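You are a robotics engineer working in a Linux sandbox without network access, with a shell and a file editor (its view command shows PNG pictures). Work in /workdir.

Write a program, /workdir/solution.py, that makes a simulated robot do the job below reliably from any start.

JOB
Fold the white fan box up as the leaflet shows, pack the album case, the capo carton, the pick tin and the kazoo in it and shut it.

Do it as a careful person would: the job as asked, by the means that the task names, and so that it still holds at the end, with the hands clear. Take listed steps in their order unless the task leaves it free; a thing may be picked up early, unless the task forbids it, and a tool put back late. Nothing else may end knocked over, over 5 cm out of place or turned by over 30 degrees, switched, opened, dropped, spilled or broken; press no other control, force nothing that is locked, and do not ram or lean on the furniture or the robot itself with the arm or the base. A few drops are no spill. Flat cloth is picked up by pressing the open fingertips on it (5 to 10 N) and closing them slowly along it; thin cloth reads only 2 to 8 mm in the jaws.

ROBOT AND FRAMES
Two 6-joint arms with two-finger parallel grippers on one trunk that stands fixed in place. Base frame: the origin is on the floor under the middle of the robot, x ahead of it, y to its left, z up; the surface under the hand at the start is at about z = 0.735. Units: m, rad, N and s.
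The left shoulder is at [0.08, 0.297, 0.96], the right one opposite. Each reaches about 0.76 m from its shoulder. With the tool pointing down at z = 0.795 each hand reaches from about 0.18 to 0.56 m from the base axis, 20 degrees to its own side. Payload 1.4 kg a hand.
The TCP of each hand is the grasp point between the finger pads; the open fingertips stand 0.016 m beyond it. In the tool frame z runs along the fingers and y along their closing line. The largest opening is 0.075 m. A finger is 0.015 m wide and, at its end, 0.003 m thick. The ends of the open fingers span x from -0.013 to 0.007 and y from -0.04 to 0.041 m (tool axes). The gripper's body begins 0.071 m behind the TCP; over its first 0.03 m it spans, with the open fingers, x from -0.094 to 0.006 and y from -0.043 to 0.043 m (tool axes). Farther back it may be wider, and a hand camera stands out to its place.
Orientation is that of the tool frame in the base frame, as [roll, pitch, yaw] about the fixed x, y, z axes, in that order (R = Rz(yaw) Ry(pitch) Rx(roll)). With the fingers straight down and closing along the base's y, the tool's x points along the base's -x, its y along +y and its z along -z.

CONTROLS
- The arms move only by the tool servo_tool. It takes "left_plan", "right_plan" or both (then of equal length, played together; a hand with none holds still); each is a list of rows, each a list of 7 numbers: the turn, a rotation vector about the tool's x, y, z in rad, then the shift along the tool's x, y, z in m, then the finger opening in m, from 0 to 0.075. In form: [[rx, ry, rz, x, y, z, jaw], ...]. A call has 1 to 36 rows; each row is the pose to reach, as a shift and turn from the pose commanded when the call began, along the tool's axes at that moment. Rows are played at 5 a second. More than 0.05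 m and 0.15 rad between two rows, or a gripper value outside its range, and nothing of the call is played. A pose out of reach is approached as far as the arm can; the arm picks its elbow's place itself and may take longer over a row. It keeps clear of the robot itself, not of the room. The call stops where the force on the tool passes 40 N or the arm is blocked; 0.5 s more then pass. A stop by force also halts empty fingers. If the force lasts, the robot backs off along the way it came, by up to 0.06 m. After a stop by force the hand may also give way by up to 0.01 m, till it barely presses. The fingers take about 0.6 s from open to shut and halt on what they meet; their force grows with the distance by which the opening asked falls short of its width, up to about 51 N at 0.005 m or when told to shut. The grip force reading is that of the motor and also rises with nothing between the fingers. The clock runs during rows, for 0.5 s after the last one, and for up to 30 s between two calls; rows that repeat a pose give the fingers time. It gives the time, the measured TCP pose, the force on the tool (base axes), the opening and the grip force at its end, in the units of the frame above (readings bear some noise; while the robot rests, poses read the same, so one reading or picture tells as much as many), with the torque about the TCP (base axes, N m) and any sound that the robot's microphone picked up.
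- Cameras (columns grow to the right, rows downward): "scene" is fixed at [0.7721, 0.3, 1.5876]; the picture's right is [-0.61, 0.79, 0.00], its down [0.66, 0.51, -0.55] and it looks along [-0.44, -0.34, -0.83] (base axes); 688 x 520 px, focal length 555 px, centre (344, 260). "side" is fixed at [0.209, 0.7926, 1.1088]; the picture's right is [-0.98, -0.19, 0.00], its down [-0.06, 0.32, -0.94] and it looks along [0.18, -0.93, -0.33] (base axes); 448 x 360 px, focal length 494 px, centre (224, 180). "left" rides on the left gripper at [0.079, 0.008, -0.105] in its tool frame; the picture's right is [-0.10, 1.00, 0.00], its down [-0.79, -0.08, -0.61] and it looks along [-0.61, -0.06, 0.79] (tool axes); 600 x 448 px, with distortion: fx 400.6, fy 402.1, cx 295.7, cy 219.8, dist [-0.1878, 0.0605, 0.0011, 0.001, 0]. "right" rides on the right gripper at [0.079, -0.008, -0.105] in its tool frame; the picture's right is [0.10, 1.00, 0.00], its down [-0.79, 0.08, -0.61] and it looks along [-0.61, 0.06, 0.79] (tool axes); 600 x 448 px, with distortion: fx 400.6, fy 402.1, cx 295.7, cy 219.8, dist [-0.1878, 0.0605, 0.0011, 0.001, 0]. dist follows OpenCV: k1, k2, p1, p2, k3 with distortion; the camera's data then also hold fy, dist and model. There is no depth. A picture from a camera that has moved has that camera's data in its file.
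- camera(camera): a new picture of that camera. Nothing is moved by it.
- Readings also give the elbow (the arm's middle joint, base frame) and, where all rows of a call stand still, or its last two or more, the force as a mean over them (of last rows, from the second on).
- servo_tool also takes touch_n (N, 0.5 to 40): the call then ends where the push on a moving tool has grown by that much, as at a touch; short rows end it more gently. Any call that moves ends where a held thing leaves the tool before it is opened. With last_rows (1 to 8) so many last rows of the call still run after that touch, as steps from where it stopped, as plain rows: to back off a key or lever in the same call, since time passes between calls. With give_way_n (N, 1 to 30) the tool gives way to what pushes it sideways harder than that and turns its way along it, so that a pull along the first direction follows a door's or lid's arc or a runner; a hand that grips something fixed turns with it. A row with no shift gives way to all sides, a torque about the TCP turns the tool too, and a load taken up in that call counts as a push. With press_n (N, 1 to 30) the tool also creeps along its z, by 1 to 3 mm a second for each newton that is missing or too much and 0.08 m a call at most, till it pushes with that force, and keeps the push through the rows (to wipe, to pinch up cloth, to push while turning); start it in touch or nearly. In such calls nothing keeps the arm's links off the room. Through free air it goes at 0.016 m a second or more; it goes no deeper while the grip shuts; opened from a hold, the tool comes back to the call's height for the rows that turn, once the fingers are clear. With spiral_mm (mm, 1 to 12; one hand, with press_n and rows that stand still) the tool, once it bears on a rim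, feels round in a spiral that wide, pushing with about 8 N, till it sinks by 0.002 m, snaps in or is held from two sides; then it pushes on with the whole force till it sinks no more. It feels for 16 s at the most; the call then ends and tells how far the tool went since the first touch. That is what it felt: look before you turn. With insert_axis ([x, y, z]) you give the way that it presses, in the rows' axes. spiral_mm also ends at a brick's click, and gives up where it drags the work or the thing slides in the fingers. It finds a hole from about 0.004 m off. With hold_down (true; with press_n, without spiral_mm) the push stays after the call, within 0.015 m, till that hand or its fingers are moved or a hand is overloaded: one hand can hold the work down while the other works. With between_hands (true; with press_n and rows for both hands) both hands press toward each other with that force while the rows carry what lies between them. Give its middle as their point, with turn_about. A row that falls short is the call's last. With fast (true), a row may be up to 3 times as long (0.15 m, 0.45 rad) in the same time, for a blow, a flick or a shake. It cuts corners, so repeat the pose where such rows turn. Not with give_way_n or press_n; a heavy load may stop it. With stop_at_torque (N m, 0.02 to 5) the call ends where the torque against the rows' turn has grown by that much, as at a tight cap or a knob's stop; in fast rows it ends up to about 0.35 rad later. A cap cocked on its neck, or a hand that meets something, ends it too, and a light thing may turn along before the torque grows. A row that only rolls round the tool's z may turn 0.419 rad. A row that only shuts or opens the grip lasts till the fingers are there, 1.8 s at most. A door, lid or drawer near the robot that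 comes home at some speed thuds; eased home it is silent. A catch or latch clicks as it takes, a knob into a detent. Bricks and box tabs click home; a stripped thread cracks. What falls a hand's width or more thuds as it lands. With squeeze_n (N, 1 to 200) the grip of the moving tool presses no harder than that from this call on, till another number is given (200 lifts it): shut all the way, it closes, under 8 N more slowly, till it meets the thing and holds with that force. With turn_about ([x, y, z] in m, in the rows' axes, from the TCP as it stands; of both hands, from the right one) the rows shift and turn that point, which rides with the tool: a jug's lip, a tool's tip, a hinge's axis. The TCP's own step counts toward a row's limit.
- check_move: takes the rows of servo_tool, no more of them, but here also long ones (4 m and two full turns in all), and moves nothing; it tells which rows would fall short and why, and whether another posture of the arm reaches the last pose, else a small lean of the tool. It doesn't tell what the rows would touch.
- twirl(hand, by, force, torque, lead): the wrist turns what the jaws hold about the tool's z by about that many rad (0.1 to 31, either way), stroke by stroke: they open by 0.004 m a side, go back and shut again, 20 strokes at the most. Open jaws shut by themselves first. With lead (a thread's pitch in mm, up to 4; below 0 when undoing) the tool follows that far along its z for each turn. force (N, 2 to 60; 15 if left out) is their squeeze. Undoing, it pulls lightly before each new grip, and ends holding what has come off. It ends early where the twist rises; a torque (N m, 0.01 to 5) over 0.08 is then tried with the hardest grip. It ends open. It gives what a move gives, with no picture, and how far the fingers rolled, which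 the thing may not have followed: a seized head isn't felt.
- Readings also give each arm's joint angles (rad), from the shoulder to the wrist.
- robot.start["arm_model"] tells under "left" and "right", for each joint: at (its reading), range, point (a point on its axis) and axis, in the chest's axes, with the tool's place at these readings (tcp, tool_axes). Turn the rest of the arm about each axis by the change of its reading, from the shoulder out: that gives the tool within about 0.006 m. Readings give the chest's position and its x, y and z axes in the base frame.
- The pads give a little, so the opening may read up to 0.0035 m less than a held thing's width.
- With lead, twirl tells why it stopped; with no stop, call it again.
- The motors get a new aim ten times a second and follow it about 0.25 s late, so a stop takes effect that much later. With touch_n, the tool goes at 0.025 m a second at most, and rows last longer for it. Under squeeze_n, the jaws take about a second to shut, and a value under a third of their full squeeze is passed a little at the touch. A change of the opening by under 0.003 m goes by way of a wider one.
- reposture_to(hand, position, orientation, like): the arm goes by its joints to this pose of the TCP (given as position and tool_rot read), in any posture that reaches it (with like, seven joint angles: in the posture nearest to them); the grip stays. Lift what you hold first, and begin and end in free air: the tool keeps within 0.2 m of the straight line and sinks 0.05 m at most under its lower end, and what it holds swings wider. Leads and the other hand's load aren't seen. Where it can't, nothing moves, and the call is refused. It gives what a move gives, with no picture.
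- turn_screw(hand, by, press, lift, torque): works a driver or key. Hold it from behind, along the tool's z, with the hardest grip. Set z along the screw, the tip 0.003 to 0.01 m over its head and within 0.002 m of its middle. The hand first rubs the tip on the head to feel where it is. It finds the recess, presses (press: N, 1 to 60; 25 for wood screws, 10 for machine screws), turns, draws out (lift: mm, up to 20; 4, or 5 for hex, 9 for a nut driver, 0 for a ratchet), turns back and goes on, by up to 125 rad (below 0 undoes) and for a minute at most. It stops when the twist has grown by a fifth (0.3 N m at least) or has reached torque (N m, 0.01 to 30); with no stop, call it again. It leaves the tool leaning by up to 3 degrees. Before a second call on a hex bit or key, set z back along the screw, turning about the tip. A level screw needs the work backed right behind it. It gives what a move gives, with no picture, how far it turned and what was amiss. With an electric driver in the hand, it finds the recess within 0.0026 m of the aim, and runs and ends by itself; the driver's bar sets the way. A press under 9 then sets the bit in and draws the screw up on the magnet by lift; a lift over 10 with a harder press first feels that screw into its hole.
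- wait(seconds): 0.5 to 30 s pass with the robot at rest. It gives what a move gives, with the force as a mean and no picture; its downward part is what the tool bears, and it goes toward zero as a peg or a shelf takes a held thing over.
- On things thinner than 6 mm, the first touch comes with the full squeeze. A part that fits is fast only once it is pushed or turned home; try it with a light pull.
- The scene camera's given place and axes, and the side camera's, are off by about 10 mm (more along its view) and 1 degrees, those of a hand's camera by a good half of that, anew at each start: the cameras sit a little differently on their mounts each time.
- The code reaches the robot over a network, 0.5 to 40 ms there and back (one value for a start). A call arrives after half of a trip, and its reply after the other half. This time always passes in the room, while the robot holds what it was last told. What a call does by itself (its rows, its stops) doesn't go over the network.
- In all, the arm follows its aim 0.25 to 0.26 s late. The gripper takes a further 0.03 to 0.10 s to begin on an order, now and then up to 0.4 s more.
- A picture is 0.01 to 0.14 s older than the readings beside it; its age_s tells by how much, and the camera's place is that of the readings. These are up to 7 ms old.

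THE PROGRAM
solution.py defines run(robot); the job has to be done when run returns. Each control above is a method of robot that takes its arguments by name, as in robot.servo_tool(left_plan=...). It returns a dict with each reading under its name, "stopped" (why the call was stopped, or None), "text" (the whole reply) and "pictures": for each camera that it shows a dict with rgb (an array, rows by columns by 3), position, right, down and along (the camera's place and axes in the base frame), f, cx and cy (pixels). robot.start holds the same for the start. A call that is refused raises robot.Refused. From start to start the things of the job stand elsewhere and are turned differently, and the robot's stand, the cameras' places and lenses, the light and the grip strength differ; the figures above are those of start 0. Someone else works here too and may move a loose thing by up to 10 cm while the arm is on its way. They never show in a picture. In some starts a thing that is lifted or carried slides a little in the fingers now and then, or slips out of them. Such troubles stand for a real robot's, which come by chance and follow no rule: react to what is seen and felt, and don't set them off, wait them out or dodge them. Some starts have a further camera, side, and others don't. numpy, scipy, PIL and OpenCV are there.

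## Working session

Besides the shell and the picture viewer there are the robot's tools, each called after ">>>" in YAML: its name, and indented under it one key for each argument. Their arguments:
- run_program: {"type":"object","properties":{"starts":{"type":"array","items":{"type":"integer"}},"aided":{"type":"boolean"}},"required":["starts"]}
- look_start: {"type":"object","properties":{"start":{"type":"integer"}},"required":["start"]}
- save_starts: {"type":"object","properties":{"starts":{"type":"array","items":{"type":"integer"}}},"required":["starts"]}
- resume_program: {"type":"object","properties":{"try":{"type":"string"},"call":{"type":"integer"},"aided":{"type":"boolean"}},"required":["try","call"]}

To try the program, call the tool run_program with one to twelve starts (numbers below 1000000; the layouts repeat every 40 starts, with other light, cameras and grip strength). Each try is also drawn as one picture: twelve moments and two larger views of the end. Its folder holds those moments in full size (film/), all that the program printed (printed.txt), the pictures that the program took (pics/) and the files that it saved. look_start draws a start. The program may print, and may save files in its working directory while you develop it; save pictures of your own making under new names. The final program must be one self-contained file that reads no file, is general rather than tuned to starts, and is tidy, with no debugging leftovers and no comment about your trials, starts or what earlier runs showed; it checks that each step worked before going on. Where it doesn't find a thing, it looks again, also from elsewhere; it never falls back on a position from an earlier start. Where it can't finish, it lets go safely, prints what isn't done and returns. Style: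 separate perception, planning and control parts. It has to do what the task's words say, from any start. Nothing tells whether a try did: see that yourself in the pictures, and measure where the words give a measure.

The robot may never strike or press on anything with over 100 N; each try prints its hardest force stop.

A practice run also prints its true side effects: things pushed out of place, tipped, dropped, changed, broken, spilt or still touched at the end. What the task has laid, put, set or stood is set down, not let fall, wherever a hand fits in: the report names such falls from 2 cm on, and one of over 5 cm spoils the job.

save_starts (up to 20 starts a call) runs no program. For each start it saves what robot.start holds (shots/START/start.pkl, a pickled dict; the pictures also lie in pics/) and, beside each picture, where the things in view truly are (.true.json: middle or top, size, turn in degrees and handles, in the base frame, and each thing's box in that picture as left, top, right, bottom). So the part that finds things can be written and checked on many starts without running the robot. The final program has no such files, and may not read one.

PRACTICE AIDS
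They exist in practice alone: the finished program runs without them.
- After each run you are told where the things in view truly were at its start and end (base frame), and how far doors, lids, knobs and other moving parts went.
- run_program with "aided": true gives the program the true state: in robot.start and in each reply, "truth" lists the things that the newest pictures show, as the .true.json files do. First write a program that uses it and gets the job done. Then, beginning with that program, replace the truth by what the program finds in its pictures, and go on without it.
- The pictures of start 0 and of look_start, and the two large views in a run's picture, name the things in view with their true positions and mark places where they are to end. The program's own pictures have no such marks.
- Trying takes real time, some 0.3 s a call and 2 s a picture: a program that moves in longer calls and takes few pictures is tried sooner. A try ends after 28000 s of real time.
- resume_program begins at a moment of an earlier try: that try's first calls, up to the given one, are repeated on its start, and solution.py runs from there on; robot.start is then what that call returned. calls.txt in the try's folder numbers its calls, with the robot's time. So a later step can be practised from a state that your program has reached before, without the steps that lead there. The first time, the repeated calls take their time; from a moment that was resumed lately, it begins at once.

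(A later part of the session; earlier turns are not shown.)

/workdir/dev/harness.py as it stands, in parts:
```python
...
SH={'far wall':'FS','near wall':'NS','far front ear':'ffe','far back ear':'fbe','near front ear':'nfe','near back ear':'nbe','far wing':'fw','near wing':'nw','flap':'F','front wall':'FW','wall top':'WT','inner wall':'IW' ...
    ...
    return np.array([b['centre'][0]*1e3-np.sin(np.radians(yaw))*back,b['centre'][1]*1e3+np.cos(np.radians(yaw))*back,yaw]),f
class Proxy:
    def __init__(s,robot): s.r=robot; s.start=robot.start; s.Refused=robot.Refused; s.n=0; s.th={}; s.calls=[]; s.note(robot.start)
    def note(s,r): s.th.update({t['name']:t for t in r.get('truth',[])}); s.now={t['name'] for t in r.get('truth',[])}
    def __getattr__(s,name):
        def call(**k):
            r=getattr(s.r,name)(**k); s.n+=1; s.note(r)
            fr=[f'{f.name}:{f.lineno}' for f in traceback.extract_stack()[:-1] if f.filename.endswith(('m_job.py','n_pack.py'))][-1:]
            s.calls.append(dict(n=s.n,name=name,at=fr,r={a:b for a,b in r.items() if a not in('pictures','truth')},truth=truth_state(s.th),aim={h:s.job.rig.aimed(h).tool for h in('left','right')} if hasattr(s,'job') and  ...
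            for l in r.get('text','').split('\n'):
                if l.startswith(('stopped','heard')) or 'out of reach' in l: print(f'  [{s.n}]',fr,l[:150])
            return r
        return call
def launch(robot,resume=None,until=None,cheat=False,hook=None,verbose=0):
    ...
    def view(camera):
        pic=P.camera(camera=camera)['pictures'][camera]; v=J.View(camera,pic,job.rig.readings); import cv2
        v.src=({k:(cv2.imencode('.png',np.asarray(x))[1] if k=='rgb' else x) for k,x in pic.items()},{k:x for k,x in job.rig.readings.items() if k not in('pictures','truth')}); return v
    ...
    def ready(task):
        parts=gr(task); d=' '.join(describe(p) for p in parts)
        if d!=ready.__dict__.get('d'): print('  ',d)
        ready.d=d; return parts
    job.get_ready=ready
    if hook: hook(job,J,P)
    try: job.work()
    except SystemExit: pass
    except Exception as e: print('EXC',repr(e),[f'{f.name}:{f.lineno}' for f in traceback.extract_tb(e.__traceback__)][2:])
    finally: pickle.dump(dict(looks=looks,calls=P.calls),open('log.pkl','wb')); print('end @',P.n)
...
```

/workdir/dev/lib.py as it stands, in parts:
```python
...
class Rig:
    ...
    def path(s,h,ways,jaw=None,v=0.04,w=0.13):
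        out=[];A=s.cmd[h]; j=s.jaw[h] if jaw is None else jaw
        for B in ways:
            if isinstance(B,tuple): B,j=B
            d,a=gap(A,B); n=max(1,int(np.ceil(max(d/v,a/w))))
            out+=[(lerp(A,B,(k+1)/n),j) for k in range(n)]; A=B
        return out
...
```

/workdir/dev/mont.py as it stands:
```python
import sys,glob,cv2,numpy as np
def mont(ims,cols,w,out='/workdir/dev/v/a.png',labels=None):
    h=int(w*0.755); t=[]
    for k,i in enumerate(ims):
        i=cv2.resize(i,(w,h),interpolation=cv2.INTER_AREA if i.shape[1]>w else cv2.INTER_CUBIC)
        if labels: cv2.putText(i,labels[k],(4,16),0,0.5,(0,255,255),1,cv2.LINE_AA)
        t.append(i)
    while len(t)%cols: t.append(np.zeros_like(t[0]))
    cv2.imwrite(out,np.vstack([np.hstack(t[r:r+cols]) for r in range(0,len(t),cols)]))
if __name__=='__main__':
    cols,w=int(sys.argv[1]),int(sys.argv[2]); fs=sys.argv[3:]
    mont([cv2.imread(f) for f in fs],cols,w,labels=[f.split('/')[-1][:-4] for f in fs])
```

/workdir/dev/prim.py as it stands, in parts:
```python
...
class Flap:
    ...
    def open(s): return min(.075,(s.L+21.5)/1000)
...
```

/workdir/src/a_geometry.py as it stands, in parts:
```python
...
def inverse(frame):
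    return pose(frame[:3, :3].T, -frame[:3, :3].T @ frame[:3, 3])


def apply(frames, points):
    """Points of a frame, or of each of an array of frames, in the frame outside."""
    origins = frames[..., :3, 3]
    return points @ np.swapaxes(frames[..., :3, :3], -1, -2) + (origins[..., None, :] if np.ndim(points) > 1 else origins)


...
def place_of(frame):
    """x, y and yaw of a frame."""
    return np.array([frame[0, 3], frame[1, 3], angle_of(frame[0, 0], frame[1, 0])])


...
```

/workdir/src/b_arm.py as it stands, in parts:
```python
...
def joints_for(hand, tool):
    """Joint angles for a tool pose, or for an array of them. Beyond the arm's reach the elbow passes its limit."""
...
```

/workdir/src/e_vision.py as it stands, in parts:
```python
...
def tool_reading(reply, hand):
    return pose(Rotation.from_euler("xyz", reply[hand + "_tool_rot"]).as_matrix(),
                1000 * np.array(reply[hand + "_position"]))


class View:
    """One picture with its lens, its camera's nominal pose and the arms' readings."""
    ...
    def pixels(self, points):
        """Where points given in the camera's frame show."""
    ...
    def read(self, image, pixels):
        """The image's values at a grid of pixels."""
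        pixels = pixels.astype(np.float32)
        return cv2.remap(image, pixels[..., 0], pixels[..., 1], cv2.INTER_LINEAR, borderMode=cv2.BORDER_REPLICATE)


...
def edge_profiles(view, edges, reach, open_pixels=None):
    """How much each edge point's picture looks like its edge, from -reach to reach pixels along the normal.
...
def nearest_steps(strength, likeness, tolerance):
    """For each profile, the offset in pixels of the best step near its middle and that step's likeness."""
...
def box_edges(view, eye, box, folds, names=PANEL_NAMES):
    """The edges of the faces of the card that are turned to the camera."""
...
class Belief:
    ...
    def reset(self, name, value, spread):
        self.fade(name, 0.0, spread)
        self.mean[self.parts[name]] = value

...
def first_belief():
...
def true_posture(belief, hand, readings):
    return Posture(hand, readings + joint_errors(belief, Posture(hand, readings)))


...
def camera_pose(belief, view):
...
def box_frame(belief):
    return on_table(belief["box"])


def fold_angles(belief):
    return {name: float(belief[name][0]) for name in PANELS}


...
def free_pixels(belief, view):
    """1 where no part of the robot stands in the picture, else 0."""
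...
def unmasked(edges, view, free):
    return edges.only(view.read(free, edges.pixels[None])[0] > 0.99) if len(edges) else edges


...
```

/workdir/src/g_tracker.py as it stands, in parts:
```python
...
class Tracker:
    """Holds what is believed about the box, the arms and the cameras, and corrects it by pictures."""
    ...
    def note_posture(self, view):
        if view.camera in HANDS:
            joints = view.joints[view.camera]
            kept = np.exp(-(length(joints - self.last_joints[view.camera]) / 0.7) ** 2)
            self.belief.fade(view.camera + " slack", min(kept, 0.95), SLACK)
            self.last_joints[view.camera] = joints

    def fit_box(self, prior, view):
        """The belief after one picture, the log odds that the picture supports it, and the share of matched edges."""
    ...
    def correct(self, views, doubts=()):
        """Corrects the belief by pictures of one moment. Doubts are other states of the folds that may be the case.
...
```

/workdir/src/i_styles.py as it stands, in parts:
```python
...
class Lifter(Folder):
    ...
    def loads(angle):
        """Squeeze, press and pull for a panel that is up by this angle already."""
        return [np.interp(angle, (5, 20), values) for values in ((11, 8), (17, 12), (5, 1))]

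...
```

```bash
cd /workdir; cat src/f_room.py src/g_tracker.py; sed -n 1,200p runs/063_start0/printed.txt | grep -n -A22 "^front wall"; cat dev/t_cal.py | head -40
```

```text
from e_vision import *
# ======================================================================================================================
# Perception: searching the table, and what stands on it
# ======================================================================================================================

BOARD_LOW, BOARD_HIGH = np.array([-150.0, -85.0, 0.0]), np.array([150.0, 85.0, 9.0])
GOODS_ZONE = ((-140, -62, 0), (135, 62, 36))
CELL = 5.0
MAP_X, MAP_Y = np.arange(80, 860, CELL), np.arange(-800, 520, CELL)


def sampled(view, eye, image, free, points):
    """The image's values where points show, and which of them are in sight."""
    local = (points - eye[:3, 3]) @ eye[:3, :3]
    pixels = view.pixels(local)
    seen = view.inside(pixels, 1) & (local[..., 2] > 30)
    columns, rows = np.moveaxis((pixels * seen[..., None] + 0.5).astype(int), -1, 0)
    return image[rows, columns], seen & (free[rows, columns] > 0.5)


def outline_contrast(view, eye, image, free, rim, outwards, places, width):
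    """For each place of a thing, how much higher the image is just inside its rim than just outside (-1 to 1)."""
    scores = []
    for frames in np.array_split(on_table(places), 1 + len(places) // 4000):
        (inner, inner_seen), (outer, outer_seen) = (
            sampled(view, eye, image, free, apply(frames, rim + side * width * outwards)) for side in (-1, 1))
        seen = inner_seen & outer_seen
        scores.append((np.tanh(inner - outer) * seen).sum(1) / (0.6 * seen.sum(1) + 0.4 * len(rim)))
    return np.concatenate(scores)


def search_outline(view, eye, image, free, rim, outwards, middle, spans):
    """The best place (x, y, yaw) of an outline within the spans around a middle, and its contrast."""
    few = slice(None, None, 1 + len(rim) // 70)
    places = middle + grid(*(np.arange(-span, span + 1, step) for span, step in zip(spans, (12, 12, 4))))
    scores = outline_contrast(view, eye, image, free, rim[few], outwards[few], places, 10)
    nearby = grid(np.arange(-9, 10, 3), np.arange(-9, 10, 3), np.arange(-3, 4))
    places = (places[np.argsort(-scores)[:12], None] + nearby).reshape(-1, 3)
    scores = outline_contrast(view, eye, image, free, rim, outwards, places, 4)
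    return places[scores.argmax()], scores.max()


def search_box(belief, view, middle, spans):
    """Looks for the box, folded as it is believed to be, as a pale thing on the wood."""
    eye, frame = camera_pose(belief, view), on_table(middle)
    frames = panel_frames(frame, fold_angles(belief))
    rim, outwards = (np.vstack(values) for values in zip(*(
        (apply(frames[name], points), normals @ frames[name][:3, :3].T)
        for name, (points, normals, _, _) in PANEL_SAMPLES.items())))
    on_outline = ~np.any(card_on_rays(frames, eye[:3, 3], rim + 6 * outwards), 0)
    rim, outwards = within(frame, rim[on_outline][::3]), outwards[on_outline][::3] @ frame[:3, :3]
    colour = cv2.GaussianBlur(view.rgb.astype(np.float32), (0, 0), 1.0)
    paleness = (colour[..., 2] - 0.4 * colour[..., 0]) / (0.2 * np.percentile(colour[..., 2], 95))
    return search_outline(view, eye, paleness, free_pixels(belief, view), rim, outwards, middle, spans)


def search_board(belief, view):
    """Looks for the dark board that the goods lie on."""
    outline = corners(BOARD_LOW[:2], BOARD_HIGH[:2])[[0, 2, 3, 1]]
    rim, outwards, _ = outline_samples(outline, 8.0)
    darkness = -1.5 * np.log(cv2.GaussianBlur(view.rgb[..., 0].astype(np.float32), (0, 0), 1.0) + 20)
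    return search_outline(view, camera_pose(belief, view), darkness, free_pixels(belief, view),
                          rim + 5 * Z, outwards, np.array([450, 170, 0]), (200, 230, 24))


def grown(cells, distance):
    size = 2 * int(distance / CELL) + 1
    return cv2.dilate(cells.astype(np.uint8), np.ones((size, size))) > 0


class Room:
    """The table's near edge, the goods board and a map of the other things that stand on the table."""

    def __init__(self, belief, views, board):
        self.board = on_table(board)
        cells = grid(MAP_X, MAP_Y, [TABLE_Z]).reshape(len(MAP_X), len(MAP_Y), 3)
        blank = np.any([PANELS[name].covers(within(frame, cells)) for name, frame in
                        panel_frames(box_frame(belief), {}).items()], 0)
        known = grown(blank, 15) | (block_distance(within(self.board, cells), BOARD_LOW, BOARD_HIGH) < 35)
        beside_blank = grown(blank, 60) & ~known
        votes, steps, sights = np.zeros(blank.shape), np.zeros(len(MAP_X)), np.zeros(len(MAP_X))
        for view in views:
            colour = np.log(cv2.GaussianBlur(view.rgb.astype(np.float32), (0, 0), 1.2) + 8)
            colour, seen = sampled(view, camera_pose(belief, view), colour, free_pixels(belief, view), cells)
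            if min((seen & beside_blank).sum(), (seen & blank).sum()) < 50:
                continue
            warmth = colour[..., 0] - colour[..., 2]
            wood, card = np.median(warmth[seen & beside_blank]), np.median(warmth[seen & blank])
            seen &= ~known
            votes += np.where(np.abs((warmth - wood) / (wood - card) - 0.25) < 0.55, 1, -1) * seen
            across = seen[3:] & seen[:-3] & (MAP_Y < 400)
            steps[2:-1] += (np.clip(colour[3:, :, 0] - colour[:-3, :, 0], -0.3, 0.3) / 0.3 * across).sum(1)
            sights[2:-1] += across.sum(1)
        # The floor is darker than the table. Where that step doesn't show, the table counts only up to the board.
        board_end = board[0] + BOARD_LOW[0]
        steps = steps / (sights + 20) * (MAP_X < board_end - 20) * (MAP_X > board_end - 100)
        self.edge = MAP_X[steps.argmax()] if steps.max() > 0.25 else board_end - 30
        things = ((votes < 0) & (MAP_X > self.edge + 100)[:, None]).astype(np.uint8)
        things = cv2.morphologyEx(things, cv2.MORPH_CLOSE, np.ones((3, 3)))
        things = cv2.morphologyEx(things, cv2.MORPH_OPEN, np.ones((7, 7)))
        self.distances = CELL * (cv2.distanceTransform(1 - things, cv2.DIST_L2, 3).clip(0, 99)
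                                 - cv2.distanceTransform(things, cv2.DIST_L2, 3))

    def clearance(self, points):
        """How far points are from the board, its goods and the other things, which are low or lean back."""
        rows = np.clip((points[..., 0] - MAP_X[0]) / CELL + 0.5, 0, len(MAP_X) - 1).astype(int)
        columns = np.clip((points[..., 1] - MAP_Y[0]) / CELL + 0.5, 0, len(MAP_Y) - 1).astype(int)
        local = within(self.board, points)
        return np.minimum.reduce([self.distances[rows, columns] + 0.3 * (points[..., 2] - TABLE_Z),
                                  block_distance(local, BOARD_LOW, BOARD_HIGH), block_distance(local, *GOODS_ZONE)])
from f_room import *
# ======================================================================================================================
# Perception: keeping track of the box
# ======================================================================================================================

GOOD_FIT = 0.45


class Tracker:
    """Holds what is believed about the box, the arms and the cameras, and corrects it by pictures."""

    def __init__(self):
        self.belief = first_belief()
        self.random = np.random.default_rng(0)
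        self.last_joints = {hand: np.zeros(6) for hand in HANDS}

    @property
    def box(self):
        return box_frame(self.belief)

    @property
    def folds(self):
        return fold_angles(self.belief)

    def expect(self, folds):
        """Takes note of angles and their spreads, by name, that folds should have now."""
        for name, (angle, spread) in folds.items():
            self.belief.reset(name, angle, spread)

    def unsettle(self, shift=3.0, turn_by=1.0, folds=1.0):
        """Takes note that the box was touched."""
        self.belief.loosen("box", [shift, shift, turn_by])
        for name, angle in self.folds.items():
            if abs(angle) > 5:
                self.belief.loosen(name, folds)

    def note_posture(self, view):
        if view.camera in HANDS:
            joints = view.joints[view.camera]
            kept = np.exp(-(length(joints - self.last_joints[view.camera]) / 0.7) ** 2)
            self.belief.fade(view.camera + " slack", min(kept, 0.95), SLACK)
            self.last_joints[view.camera] = joints

    def fit_box(self, prior, view):
        """The belief after one picture, the log odds that the picture supports it, and the share of matched edges."""
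        free = free_pixels(prior, view)

        def model(belief):
            edges = unmasked(box_edges(view, camera_pose(belief, view), box_frame(belief), fold_angles(belief)), view, free)
            return edges, box_slopes(belief, view, edges)

        belief, edges, matched = fit_edges(view, prior, prior, model, free, self.random)
        odds = 2 * edges.weights @ (matched - np.where(edges.kinds == ANY_STEP, 0.2, 0.35))
        surprise = length(np.linalg.solve(prior.root(), belief.mean - prior.mean)) ** 2 / 2
        return belief, odds - surprise, edges.weights @ matched / (edges.weights.sum() + 3)

    def correct(self, views, doubts=()):
        """Corrects the belief by pictures of one moment. Doubts are other states of the folds that may be the case.

        Returns whether a picture showed the box where it was expected.
        """
        for view in views:
            self.note_posture(view)
        results = []
        for doubt in ({}, *doubts):
            belief, total, found = self.belief.copy(), -2.0 * bool(doubt), False
            for name, (angle, spread) in doubt.items():
                belief.reset(name, angle, spread)
            for view in views:
                fitted, odds, share = self.fit_box(belief, view)
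                if share > GOOD_FIT and odds > 0:
                    belief, total, found = fitted, total + odds, True
            results.append((found, total, belief))
        found, _, belief = max(results, key=lambda result: result[:2])
        if found:
            self.belief = belief
        return found

    def search(self, view, spans, doubts=()):
        """Looks for the box within spans in x, y and yaw around where it was."""
        before = self.belief.copy()
        place, contrast = search_box(self.belief, view, self.belief["box"].copy(), spans)
        self.belief.reset("box", place, [12, 12, 3])
        if contrast > 0.2 and self.correct([view], doubts):
            return True
        self.belief = before
        return False

    def fit_fingers(self, view):
        """Corrects the mount of a hand's camera by the outlines of the open fingers."""
        belief, edges, matched = fit_edges(view, self.belief, self.belief, lambda state: finger_edges(state, view),
                                           None, self.random)
        if edges.weights @ matched > GOOD_FIT * edges.weights.sum():
            self.belief = belief
35:front wall @139 t396
36-   Scooper-l(f-1 l18) WallHolder-r(f-1 l33)
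37- [152] l+r box [ 417 -142    5] e[-2.4  2.9  1. ] FW=46/45
38-inner wall @152 t422
39-   Roller-l(f-1 l18) WallHolder-r(f-1 l33)
40- [158] l LOST box [ 417 -142    5] e[-3.2  1.   1. ] NS=90/92 nfe=84/88
41- [169] l+r box [ 421 -141    6] e[-2.8  3.5  1.7] FW=45/67 WT=1/47 IW=1/20 FS=78/78 ffe=84/83 NS=77/77 nfe=88/83
42- [173] l+r LOST box [ 421 -141    6] e[-2.8  3.5  1.7] FW=45/52 WT=1/42 ffe=84/78
43- [176] sc+l+r box [ 423 -139    6] e[-0.7  5.3  2.1] WT=-2/42 IW=-5/19 ffe=80/78
44- [179] l LOST box [ 423 -139    6] e[-1.7  3.3  1.1] NS=90/92
45- [181] sc+l LOST box [ 423 -139    6] e[-1.7  3.3  1.1] 
46- [186] sc LOST box [ 422 -143    7] e[-4.7  0.3  1.1] NS=90/77
47- [190] r box [ 426 -143    7] e[-1.3 -0.   0.9] FW=50/50 IW=-8/19 NS=93/77 nfe=90/81
48- [194] l+r LOST box [ 426 -143    7] e[-1.3 -0.   0.9] 
49- [197] sc+l+r LOST box [ 426 -143    7] e[-1.3 -0.   0.9] 
50- [202] sc LOST box [ 419 -144    8] e[-8.3 -1.   1.9] 
51- [206] r box [ 425 -144    7] e[-1.6 -0.5  0.8] 
52- [210] l+r LOST box [ 425 -144    7] e[-1.6 -0.5  0.8] 
53- [213] sc+l+r LOST box [ 425 -144    7] e[-1.6 -0.5  0.8] 
54- [218] sc LOST box [ 418 -145    8] e[-8.6 -1.5  1.8] 
55- [222] r box [ 425 -143    7] e[-1.8 -0.1  0.9] 
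56- [226] l+r LOST box [ 425 -143    7] e[-1.8 -0.1  0.9] 
57- [229] sc+l+r LOST box [ 425 -143    7] e[-1.8 -0.1  0.9] 
import sys,pickle,time; sys.path[:0]=['/workdir/src','/workdir/dev']
from e_vision import *
import e_vision as V
from mont import mont
np.set_printoptions(precision=2,suppress=True,linewidth=170)
def load(run):
    L=pickle.load(open(f'/workdir/runs/{run}/log.pkl','rb')); out=[]
    for l in L:
        if l.get('cam'): out.append(View(l['cam'],l['pic'],l['r']))
    b=[t for t in L[0]['truth'] if t['name']=='white fan box'][0]
    return out,np.array([b['centre'][0]*1000,b['centre'][1]*1000,wrap(b['yaw']+180)])
def draw(view,edges,m,free=None):
    im=cv2.resize(view.rgb[:,:,::-1],None,fx=2,fy=2)
    if free is not None: im[cv2.resize(free,None,fx=2,fy=2)<.5,0]=140
    for p,k,w in zip(edges.pixels,m,edges.kinds): cv2.circle(im,tuple((p*2+.5).round().astype(int)),2,(0,200,0) if k>.4 else (0,0,255) if w else (255,0,255),-1)
    return im
def fit(view,b,rng):
    free=free_pixels(b,view)
    def model(x):
        e=unmasked(box_edges(view,camera_pose(x,view),box_frame(x),fold_angles(x)),view,free); return e,box_slopes(x,view,e)
    return (*fit_edges(view,b,b,model,free,rng),free)
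if __name__=='__main__':
    rng=np.random.default_rng(0); ims=[]
    for run in sys.argv[1:]:
        views,tr=load(run); b=first_belief(); b.reset('box',tr,[.5,.5,.4]); out=[]
        for v in views:
            t=time.time()
            if v.camera in HANDS: b.fade(v.camera+' slack',0,SLACK)
            b,e,m,free=fit(v,b,rng); q=(m@e.weights)/max(e.weights.sum(),1e-9)
            print(v.camera,len(e),'w %.0f q %.2f t %.2f'%(e.weights.sum(),q,time.time()-t),b['box']-tr,np.degrees(b[v.camera+' slack']) if v.camera in HANDS else ''); ims.append(draw(v,e,m,free)); out.append((v,camera_pose(b,v),box_frame(b),q))
        for h in HANDS: print(h,np.degrees(b[h+' joints']),np.degrees(b[h][:3]),b[h][3:],b.spread(h)[3:])
        pickle.dump(out,open(f'/tmp/cal_{run}.pkl','wb'))
    mont(ims[:12],4,480)
```

```bash
cd /workdir; python - <<'E'
p='dev/harness.py'; s=open(p).read()
s=s.replace("class Proxy:","import builtins\nTRACE=[]\ndef print(*a):\n    if not TRACE: TRACE.append(open('trace.txt','w'))\n    builtins.print(*a,file=TRACE[0],flush=True)\nclass Proxy:")
s=s.replace("print('EXC',repr(e),[f'{f.name}:{f.lineno}' for f in traceback.extract_tb(e.__traceback__)][2:])","m=('EXC',repr(e),[f'{f.name}:{f.lineno}' for f in traceback.extract_tb(e.__traceback__)][2:]); print(*m); builtins.print(*m)")
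open(p,'w').write(s)
E
cat > dev/rl.py <<'E'
"""replay looks: rl.py run n [n...] ; draws truth-initialised fits (T=1) or own fits"""
import sys,pickle,os; sys.path[:0]=['/workdir/src','/workdir/dev']
from m_job import *
from mont import mont
from harness import SH
np.set_printoptions(precision=1,suppress=True,linewidth=200)
def load(run): return pickle.load(open(f'/workdir/runs/{run}/log.pkl','rb'))
def views_of(l): return [View(c,dict(pic,rgb=cv2.imdecode(pic['rgb'],-1)),r) for c,(pic,r) in l['views']]
def tracker_of(l):
    T=Tracker(); T.__dict__.update(pickle.loads(l['tracker'])); return T
def draw(view,belief,matched=True):
    free=free_pixels(belief,view); e=unmasked(box_edges(view,camera_pose(belief,view),box_frame(belief),fold_angles(belief)),view,free)
    im=cv2.resize(view.rgb[:,:,::-1],None,fx=2,fy=2); im[cv2.resize(free,None,fx=2,fy=2)<.5,0]=140
    if len(e):
        o,k=nearest_steps(*edge_profiles(view,e,8,free),1.0); m=k/(1+(o/np.maximum(1,np.hypot(.5,.35*np.linalg.norm(e.gains,axis=1))))**2)**2
        for p,k,w in zip(e.pixels,m,e.kinds): cv2.circle(im,tuple((p*2+.5).round().astype(int)),2,(0,200,0) if k>.4 else (0,0,255) if w else (255,0,255),-1)
        if view.camera not in HANDS:
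            c=(e.pixels.mean(0)*2).astype(int); x,y=np.clip(c-[400,300],0,[im.shape[1]-800,im.shape[0]-600]); im=im[y:y+600,x:x+800]
    return im
def err(b,l):
    tb,tf=l['truth']; f=fold_angles(b); return str(b['box']-tb)+' '+' '.join(f'{SH[n]}={f[n]:.0f}/{tf[n]:.0f}' for n in tf if abs(f[n]-tf[n])>4)
if __name__=='__main__':
    L=load(sys.argv[1]); ims=[]
    for n in sys.argv[2:]:
        l=[x for x in L['looks'] if x['n']==int(n)][0]; T=tracker_of(l); vs=views_of(l)
        if os.environ.get('T'):
            for k,a in l['truth'][1].items(): T.belief.reset(k,a,1.5 if abs(a)>3 else .3)
            for v in vs:
                T.note_posture(v); b,odds,share=T.fit_box(T.belief,v); print(n,v.camera,'odds %.1f share %.2f'%(odds,share),err(b,l)); ims.append(draw(v,b))
        else:
            ok=T.correct(vs,l['doubts']); print(n,ok,err(T.belief,l)); ims+=[draw(v,T.belief) for v in vs]
    mont(ims,2 if len(ims)<5 else 3,800 if len(ims)<5 else 640)
E
OMP_NUM_THREADS=1 T=1 python dev/rl.py 063_start0 158 169 176; cat dev/dry_all.txt | cut -c1-420
```

```text
158 left odds 11.0 share 0.44 [-0.9  0.8  0.8] 
169 left odds 11.4 share 0.49 [-4.6 -0.3  1.4] 
169 right odds 29.6 share 0.54 [-2.9  3.5  1.4] 
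176 scene odds 17.9 share 0.47 [-1.4  1.4  1.2] 
176 left odds 3.9 share 0.35 [-1.3  2.7  1.7] 
176 right odds 30.6 share 0.57 [-0.9  4.3  1.8] 
0 e190 by259 [335. -64.   8.] |fw |nw >395,-195,0 |nbe |fbe |ffe >420,-145,10 |nfe |fw |iw |bw |nw |fw |f |t |l {} calls 199 pics 85 t51
1 e240 by252 [456. -89.  16.] |nw >397,-143,0 |fw |nbe |fbe |ffe |nfe |fw |iw |bw |nw |fw |f |t |l {} calls 191 pics 81 t54
2 e340 by220 [ 492. -147.   33.] |nw >470,-93,-30 |fw |nbe |fbe |ffe >445,-95,30 |nfe |fw |iw |bw |nw >420,-170,10 |fw |f |t |l {'fold_back_wall:reachr': -13, 'go_to:reachr': -8} calls 201 pics 86 t45
3 e190 by220 [347. -75. -35.] |fw |nw |nbe >420,-195,10 |fbe |ffe |nfe |fw |iw >395,-145,10 |bw |nw |fw |f |t |l {} calls 195 pics 82 t58
4 e190 by170 [ 381. -185.  -42.] |fw |nw |nbe >420,-220,-0 |fbe |ffe |nfe |fw |iw |bw |nw |fw |f |t |l {'go_to:arms': 12} calls 192 pics 80 t34
5 e190 by170 [ 381. -148.   28.] |fw |nw |nbe >420,-195,10 |fbe |ffe |nfe |fw |iw >395,-145,10 |bw |nw |fw |f |t |l {'lift:plater': 3, 'bend:plater': 7} calls 197 pics 83 t44
6 e240 by120 [ 452. -175.    1.] |fw >397,-195,-0 |nw |nbe |fbe |ffe |nfe |fw |iw |bw |nw |fw |f |t |l {'fold_ear:arms': 10} calls 193 pics 81 t28
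7 e140 by187 [ 314. -117.   -7.] |fw |nw >395,-320,-0 |nbe |fbe |ffe |nfe |fw >395,-220,-0 |iw |bw |nw |fw |f |t |l {} calls 194 pics 83 t42
8 e190 by95 [ 394. -214.  -35.] |fw |nw |nbe >420,-220,-0 |fbe >370,-220,-10 |ffe |nfe |fw |iw |bw |nw >395,-220,-0 |fw |f |t |l {'fold_ear:arms': 3, 'go_to:arms': 9, 'pinch:plater': 2, 'raise_front_wall:plater': -15, 'roll_inner_wall:arms': 10} calls 202 pics 84 t35
9 e240 by270 [ 396. -139.   10.] |fw |nw |nbe |fbe |ffe |nfe >445,-195,-0 |fw |iw |bw |nw |fw |f |t |l {} calls 191 pics 82 t31
10 e190 by158 [ 348. -158.  -18.] |fw |nw |nbe >420,-195,10 |fbe |ffe |nfe |fw |iw >395,-145,10 |bw |nw |fw |f |t |l {} calls 195 pics 82 t44
11 e140 by270 [350. -82.  19.] |fw |nw |nbe >420,-195,10 |fbe |ffe |nfe |fw |iw >395,-145,10 |bw |nw |fw |f |t |l {'lift:plater': 5} calls 195 pics 82 t65
12 e240 by87 [ 397. -303.  -26.] |fw |nw |nbe >420,-295,-0 |fbe |ffe |nfe |fw |iw >395,-145,10 |bw |nw |fw |f |t |l {} calls 195 pics 82 t37
13 e190 by124 [ 327. -197.  -24.] |fw |nw >395,-245,0 |nbe |fbe |ffe |nfe |fw |iw >395,-145,10 |bw |nw |fw |f |t |l {} calls 195 pics 83 t43
14 e240 by65 [ 475. -268.  -25.] |fw |nw FAIL no hand can slide the box {} calls 30 pics 17 t17
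15 e140 by141 [ 286. -248.    2.] |fw |nw >395,-245,0 |nbe |fbe |ffe |nfe |fw |iw >395,-145,10 |bw |nw |fw |f |t |l {} calls 198 pics 83 t50
16 e190 by106 [ 382. -210.    1.] |fw |nw |nbe >420,-270,-0 |fbe |ffe |nfe |fw |iw >395,-145,10 |bw |nw |fw |f |t |l {'go_to:arms': 9} calls 197 pics 82 t43
17 e290 by220 [ 530. -114.  -22.] |fw >397,-120,0 |nw |nbe |fbe |ffe |nfe |fw |iw |bw |nw >395,-170,10 |fw |f |t |l {} calls 195 pics 84 t48
18 e240 by271 [ 465. -143.  -29.] |nw |fw |nbe |fbe |ffe >420,-95,10 |nfe |fw |iw |bw |nw |fw |f |t |l {} calls 195 pics 83 t38
19 e340 by92 [ 471. -325.   -7.] |fw >421,-271,10 |nw FAIL no hand can slide the box {} calls 33 pics 18 t17
20 e190 by159 [ 436. -204.   12.] |fw |nw FAIL no hand can slide the box {} calls 31 pics 16 t29
21 e190 by271 [341. -51.  -4.] |fw |nw >395,-195,0 |nbe |fbe |ffe >395,-120,-0 |nfe |fw |iw |bw |nw >520,-20,-40 |fw |f |t |l >470,-20,-20 {} calls 202 pics 87 t54
22 e190 by199 [ 362. -142.   -3.] |fw |nw |nbe >420,-170,10 |fbe |ffe |nfe |fw |iw |bw |nw |fw |f |t |l {'lift:plater': 1, 'bend:plater': 6, 'roll_inner_wall:arms': 9} calls 190 pics 81 t38
23 e240 by236 [415. -66.   1.] |fw |nw FAIL no hand can slide the box {} calls 30 pics 17 t32
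24 e190 by220 [ 421. -135.    7.] |fw |nw FAIL no hand can slide the box {} calls 32 pics 17 t38
25 e190 by241 [ 370. -101.  -48.] |fw |nw |nbe >420,-195,10 |fbe |ffe |nfe |fw |iw >395,-145,10 |bw |nw |fw |f |t |l {} calls 194 pics 82 t57
26 e140 by220 [ 320. -114.   -8.] |fw |nw >395,-195,0 |nbe |fbe |ffe >445,-120,20 |nfe |fw |iw |bw |nw >395,-170,10 |fw |f |t |l {} calls 199 pics 85 t57
27 e240 by70 [ 404. -273.    0.] |fw |nw |nbe |fbe |ffe |nfe |fw |iw >395,-145,10 |bw |nw |fw |f |t |l {'go_to:arms': 0} calls 193 pics 81 t24
28 e290 by87 [ 494. -272.  -23.] |fw |nw FAIL no hand can slide the box {} calls 31 pics 16 t17
29 e240 by242 [ 489. -236.   22.] |fw >397,-244,-0 |nw |nbe |fbe |ffe |nfe |fw |iw >395,-145,10 |bw |nw |fw |f |t |l {'go_to:arms': -5} calls 197 pics 83 t59
```

View /workdir/dev/v/a.png

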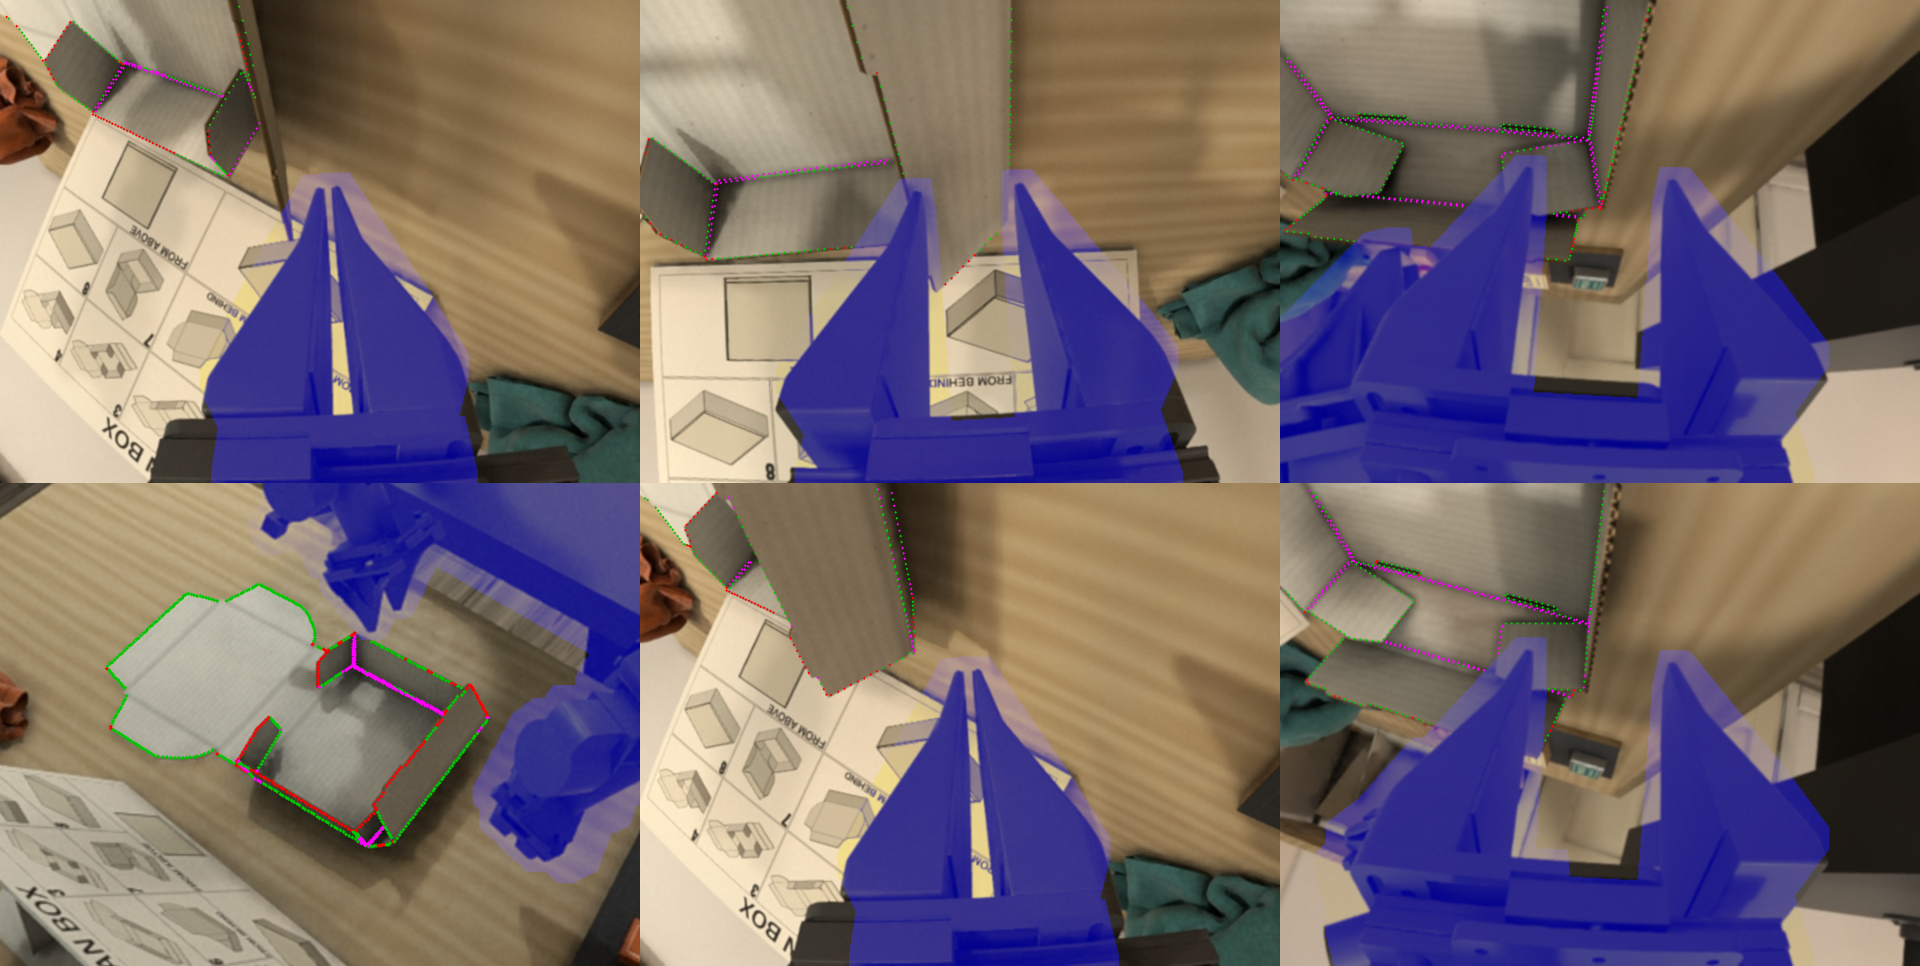

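```bash
cd /workdir; cat > dev/lc.py <<'E'
"""lc.py run from to : calls with truth; fingertip (reading-corrected, no flex) in the true box frame"""
import sys,pickle; sys.path[:0]=['/workdir/src','/workdir/dev']
from m_job import *
from harness import SH
np.set_printoptions(precision=0,suppress=True,linewidth=220)
L=pickle.load(open(f'/workdir/runs/{sys.argv[1]}/log.pkl','rb')); last={}; lp={}
for c in L['calls']:
    tb,tf=c['truth']; r=c['r']; ch={n:a for n,a in tf.items() if abs(a-last.get(n,0))>1.5}; last.update(ch)
    if not int(sys.argv[2])<=c['n']<=int(sys.argv[3]) or c['name']=='camera': continue
    b=first_belief(); b.mean[:]=c['belief']; s=''
    for h in HANDS:
        t=true_posture(b,h,joints_for(h,tool_reading(r,h))).tool; tip=apply(inverse(c['box'])@t,TIP_Z*Z); aim=apply(inverse(c['box'])@c['aim'][h],TIP_Z*Z)
        k=(tuple(aim.round()),round(r[h+'_width'],3),tuple((tip/3).round()))
        if k!=lp.get(h): s+=f" {h[0].upper()} tip{tip} aim{aim} F{np.array(r[h+'_contact_force'])@c['box'][:3,:3]} w{r[h+'_width']*1e3:.1f} g{r[h+'_grip_force']:.0f}"
        lp[h]=k
    print(c['n'],''.join(c['at']),'t%.0f'%r['time'],s,'|',tb,'e',(place_of(c['box'])-tb).round(1) if tb is not None else '',' '.join(f'{SH[n]}={a:.0f}' for n,a in ch.items()),r.get('stopped') or '')
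E
python dev/lc.py 063_start0 140 169; python dev/lc.py 063_start1 152 164; ls dev/*.py; grep -n "roll" dev/prim.py | head -20
```

```text
140 raise_front_wall:106 t400  L tip[ 46. 180.  98.] aim[ 43. 178.  98.] F[ 0. -0. -1.] w2.2 g0 R tip[-113.  -35.   89.] aim[-112.  -35.   92.] F[2. 0. 0.] w44.8 g0 | [ 423. -130.    8.] e [-4.  1.  0.]  
141 raise_front_wall:106 t402  L tip[ 22. 211.  76.] aim[ 21. 210.  78.] F[ 1.  0. -1.] w2.2 g0 | [ 423. -130.    8.] e [-4.  1.  0.]  
144 hold_near_wall:101 t405  L tip[ 22. 212.  75.] aim[ 21. 210.  77.] F[ 1. -1. -1.] w2.2 g0 R tip[-97. -36.  20.] aim[-97. -35.  21.] F[-1.  0. -0.] w2.2 g51 | [ 423. -130.    8.] e [-3.  2.  0.]  
145 raise_front_wall:111 t406  R tip[-83. -37.  70.] aim[-84. -35.  72.] F[-1.  1. -0.] w2.2 g51 | [ 430. -129.    7.] e [-9.  0.  1.] NS=78 BW=-14 T=14 
146 raise_front_wall:112 t408  L tip[ 20. 186.  10.] aim[ 21. 188.   8.] F[-1.  1.  1.] w2.2 g0 R tip[-83. -38.  70.] aim[-84. -35.  72.] F[-0.  1. -0.] w2.2 g51 | [ 430. -130.    7.] e [-9.  1.  1.]  
147 raise_front_wall:113 t410  L tip[ 20. 176.  21.] aim[ 21. 184.  17.] F[-1.  2. -2.] w1.9 g0 R tip[-107.  -44.   18.] aim[-96. -35.  21.] F[-4. -5. 22.] w2.2 g51 | [ 417. -145.    5.] e [ 3. 17.  3.] NS=81 FW=8 WT=4 IW=4 BW=0 T=0 
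148 raise_front_wall:115 t417  L tip[19. 77. 94.] aim[16. 86. 85.] F[-1.  2.  1.] w2.2 g0 R tip[-96. -36.  18.] aim[-86. -26.  21.] F[-1. -4. 19.] w2.2 g51 | [ 419. -146.    3.] e [-5.  4.  3.] ffe=88 nfe=89 FW=86 WT=10 IW=6 
149 raise_front_wall:117 t420  L tip[ 20. 188.  82.] aim[ 21. 188.  83.] F[ 2. -1. -1.] w2.2 g0 R tip[-97. -36.  18.] aim[-87. -27.  21.] F[-3. -4. 19.] w2.2 g52 | [ 419. -146.    4.] e [-4.  3.  1.] ffe=78 nfe=81 FW=45 WT=5 IW=1 
150 raise_front_wall:118 t422  R tip[-118.  -36.   90.] aim[-118.  -35.   91.] F[-0.  0. -1.] w45.1 g0 | [ 419. -145.    4.] e [-4.  2.  1.] NS=77 
153 roll_inner_wall:123 t424  L tip[ 19. 195.  95.] aim[ 21. 193.  98.] F[ 0. -0. -1.] w2.2 g0 R tip[-118.  -36.   91.] aim[-119.  -35.   91.] F[-0. -1. -2.] w45.1 g0 | [ 419. -145.    4.] e [-2.  3.  1.]  
156 hold_near_wall:101 t427  R tip[-96. -35.  21.] aim[-96. -35.  21.] F[-1.  0.  0.] w2.2 g51 | [ 420. -144.    4.] e [-3.  2.  1.]  
157 roll_inner_wall:125 t429  R tip[-90. -36.  20.] aim[-90. -35.  21.] F[-5. -0. 12.] w2.4 g51 | [ 420. -143.    4.] e [-3.  1.  1.] NS=92 nfe=88 
161 roll_inner_wall:137 t432  L tip[19. 89. 85.] aim[16. 98. 78.] F[-1.  2.  1.] w30.0 g0 R tip[-92. -36.  20.] aim[-92. -35.  21.] F[-5. -0. 10.] w2.4 g51 | [ 421. -143.    4.] e [-2.  2.  1.] ffe=90 FW=89 WT=8 IW=4 
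162 roll_inner_wall:137 t434  L tip[17. 62. 71.] aim[16. 75. 71.] F[-1.  4.  4.] w30.0 g0 | [ 421. -144.    4.] e [-2.  2.  1.] FS=70 ffe=104 WT=42 IW=13 
163 roll_inner_wall:137 t438  L tip[15. 58. 58.] aim[16. 68. 55.] F[-0.  2. 13.] w30.0 g0 | [ 421. -144.    4.] e [-2.  2.  1.] FS=78 ffe=114 nfe=90 FW=90 WT=65 IW=9 
164 roll_inner_wall:137 t442  L tip[15. 60. 42.] aim[16. 64. 10.] F[-4.  0. 26.] w45.9 g1 | [ 421. -144.    4.] e [-2.  2.  1.] FS=87 WT=69 IW=25 
165 roll_inner_wall:137 t471  L tip[20. 73. 51.] aim[16. 78. 14.] F[-3.  3. 10.] w13.8 g22 R tip[-92. -37.  20.] aim[-93. -35.  21.] F[-4. -0. 10.] w2.4 g51 | [ 422. -144.    4.] e [-2.  2.  1.] FS=91 ffe=106 WT=73 IW=37 
166 roll_inner_wall:139 t473  L tip[19. 83. 92.] aim[16. 78. 92.] F[-0. -0. -1.] w30.5 g0 R tip[-92. -36.  20.] aim[-93. -34.  21.] F[-4.  0. 11.] w2.4 g50 | [ 422. -144.    4.] e [-2.  2.  1.] FS=78 ffe=83 FW=67 WT=47 IW=20 
167 roll_inner_wall:140 t475  L tip[18. 82. 92.] aim[16. 78. 92.] F[ 1.  1. -1.] w30.5 g0 R tip[-94. -33.  93.] aim[-93. -35.  95.] F[-0.  0. -1.] w45.6 g0 | [ 424. -144.    4.] e [-4.  2.  1.] NS=77 nfe=83 
154 hold_near_wall:101 t404  L tip[  1. 192.  96.] aim[  1. 193.  98.] F[ 1. -1. -1.] w1.1 g0 R tip[-96. -34.  21.] aim[-95. -35.  21.] F[-2. -1.  0.] w1.9 g58 | [ 447. -127.   18.] e [-2. -8. -1.] NS=79 
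155 roll_inner_wall:125 t406  R tip[-87. -36.  20.] aim[-90. -35.  21.] F[-3. -2.  7.] w2.2 g58 | [ 453. -125.   18.] e [ -8. -10.  -1.] NS=92 nfe=88 
159 roll_inner_wall:137 t410  L tip[-2. 88. 87.] aim[-4. 98. 78.] F[-1.  2. -0.] w29.9 g0 R tip[-93. -36.  20.] aim[-96. -35.  21.] F[-5. -0. 10.] w2.2 g58 | [ 453. -125.   18.] e [-2. -8. -0.] ffe=91 FW=90 WT=7 IW=6 
160 roll_inner_wall:137 t412  L tip[-3. 62. 72.] aim[-4. 75. 71.] F[0. 5. 3.] w29.9 g0 | [ 453. -125.   18.] e [-2. -8. -0.] FS=75 ffe=102 WT=44 IW=13 
161 roll_inner_wall:137 t416  L tip[-3. 60. 62.] aim[-4. 68. 55.] F[-1.  4. 16.] w29.9 g0 | [ 453. -125.   18.] e [-2. -8. -0.] FS=81 ffe=109 WT=66 IW=8 
162 roll_inner_wall:137 t420  L tip[-0. 54. 60.] aim[-4. 64. 10.] F[ 1. -1.  5.] w45.9 g0 | [ 454. -125.   18.] e [-3. -8. -0.] FS=86 ffe=106 WT=74 IW=15 stopped in row 17 (left hand): the arm was blocked; the commanded pose is now the measured one
163 insist:228 t424  L tip[-15.  60. 122.] aim[-14.  56. 137.] F[ 1.  1. -0.] w45.9 g0 R tip[-91. -36.  21.] aim[-96. -35.  21.] F[-1. -1.  3.] w2.2 g58 | [ 455. -125.   18.] e [-4. -8. -0.] FS=81 ffe=80 FW=51 WT=41 IW=3 
164 insist:228 t427  R tip[-79. -59. 115.] aim[-87. -57.  96.] F[ 0. -0. -0.] w27.0 g0 | [ 465. -115.   20.] e [-14. -18.  -2.] NS=77 nfe=81 
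dev/coll.py
dev/dry.py
dev/dry2.py
dev/fit0.py
dev/fit1.py
dev/harness.py
dev/kin.py
dev/layouts.py
dev/lc.py
dev/lib.py
dev/model.py
dev/mont.py
dev/over.py
dev/plot.py
dev/prim.py
dev/probe.py
dev/rl.py
dev/t_arm.py
dev/t_cal.py
dev/t_fing.py
dev/t_fing2.py
dev/t_geo.py
dev/t_plan.py
dev/t_probe.py
dev/t_room.py
dev/topv.py
dev/vis.py
155:def roll(B,rho,side=-1): return B@T(np.eye(3),[-side*.0915,0,0])@T(rv(-side*Y*np.radians(rho)),[0,0,0])@T(np.eye(3),[side*.0915,0,0])
158:    g.move(right=[roll(B,16)@inv(B)@G],left=[dict(M=c.M(212,70,lam,k),jaw=.002,F=[0,0,0])]); c.st('rolled')
165:def rollover(g,c,track,w=.046):
171:        c.B=track(); c.go([arc(*p) for p in ps]); c.st('roll%d'%ps[-1][0])
```

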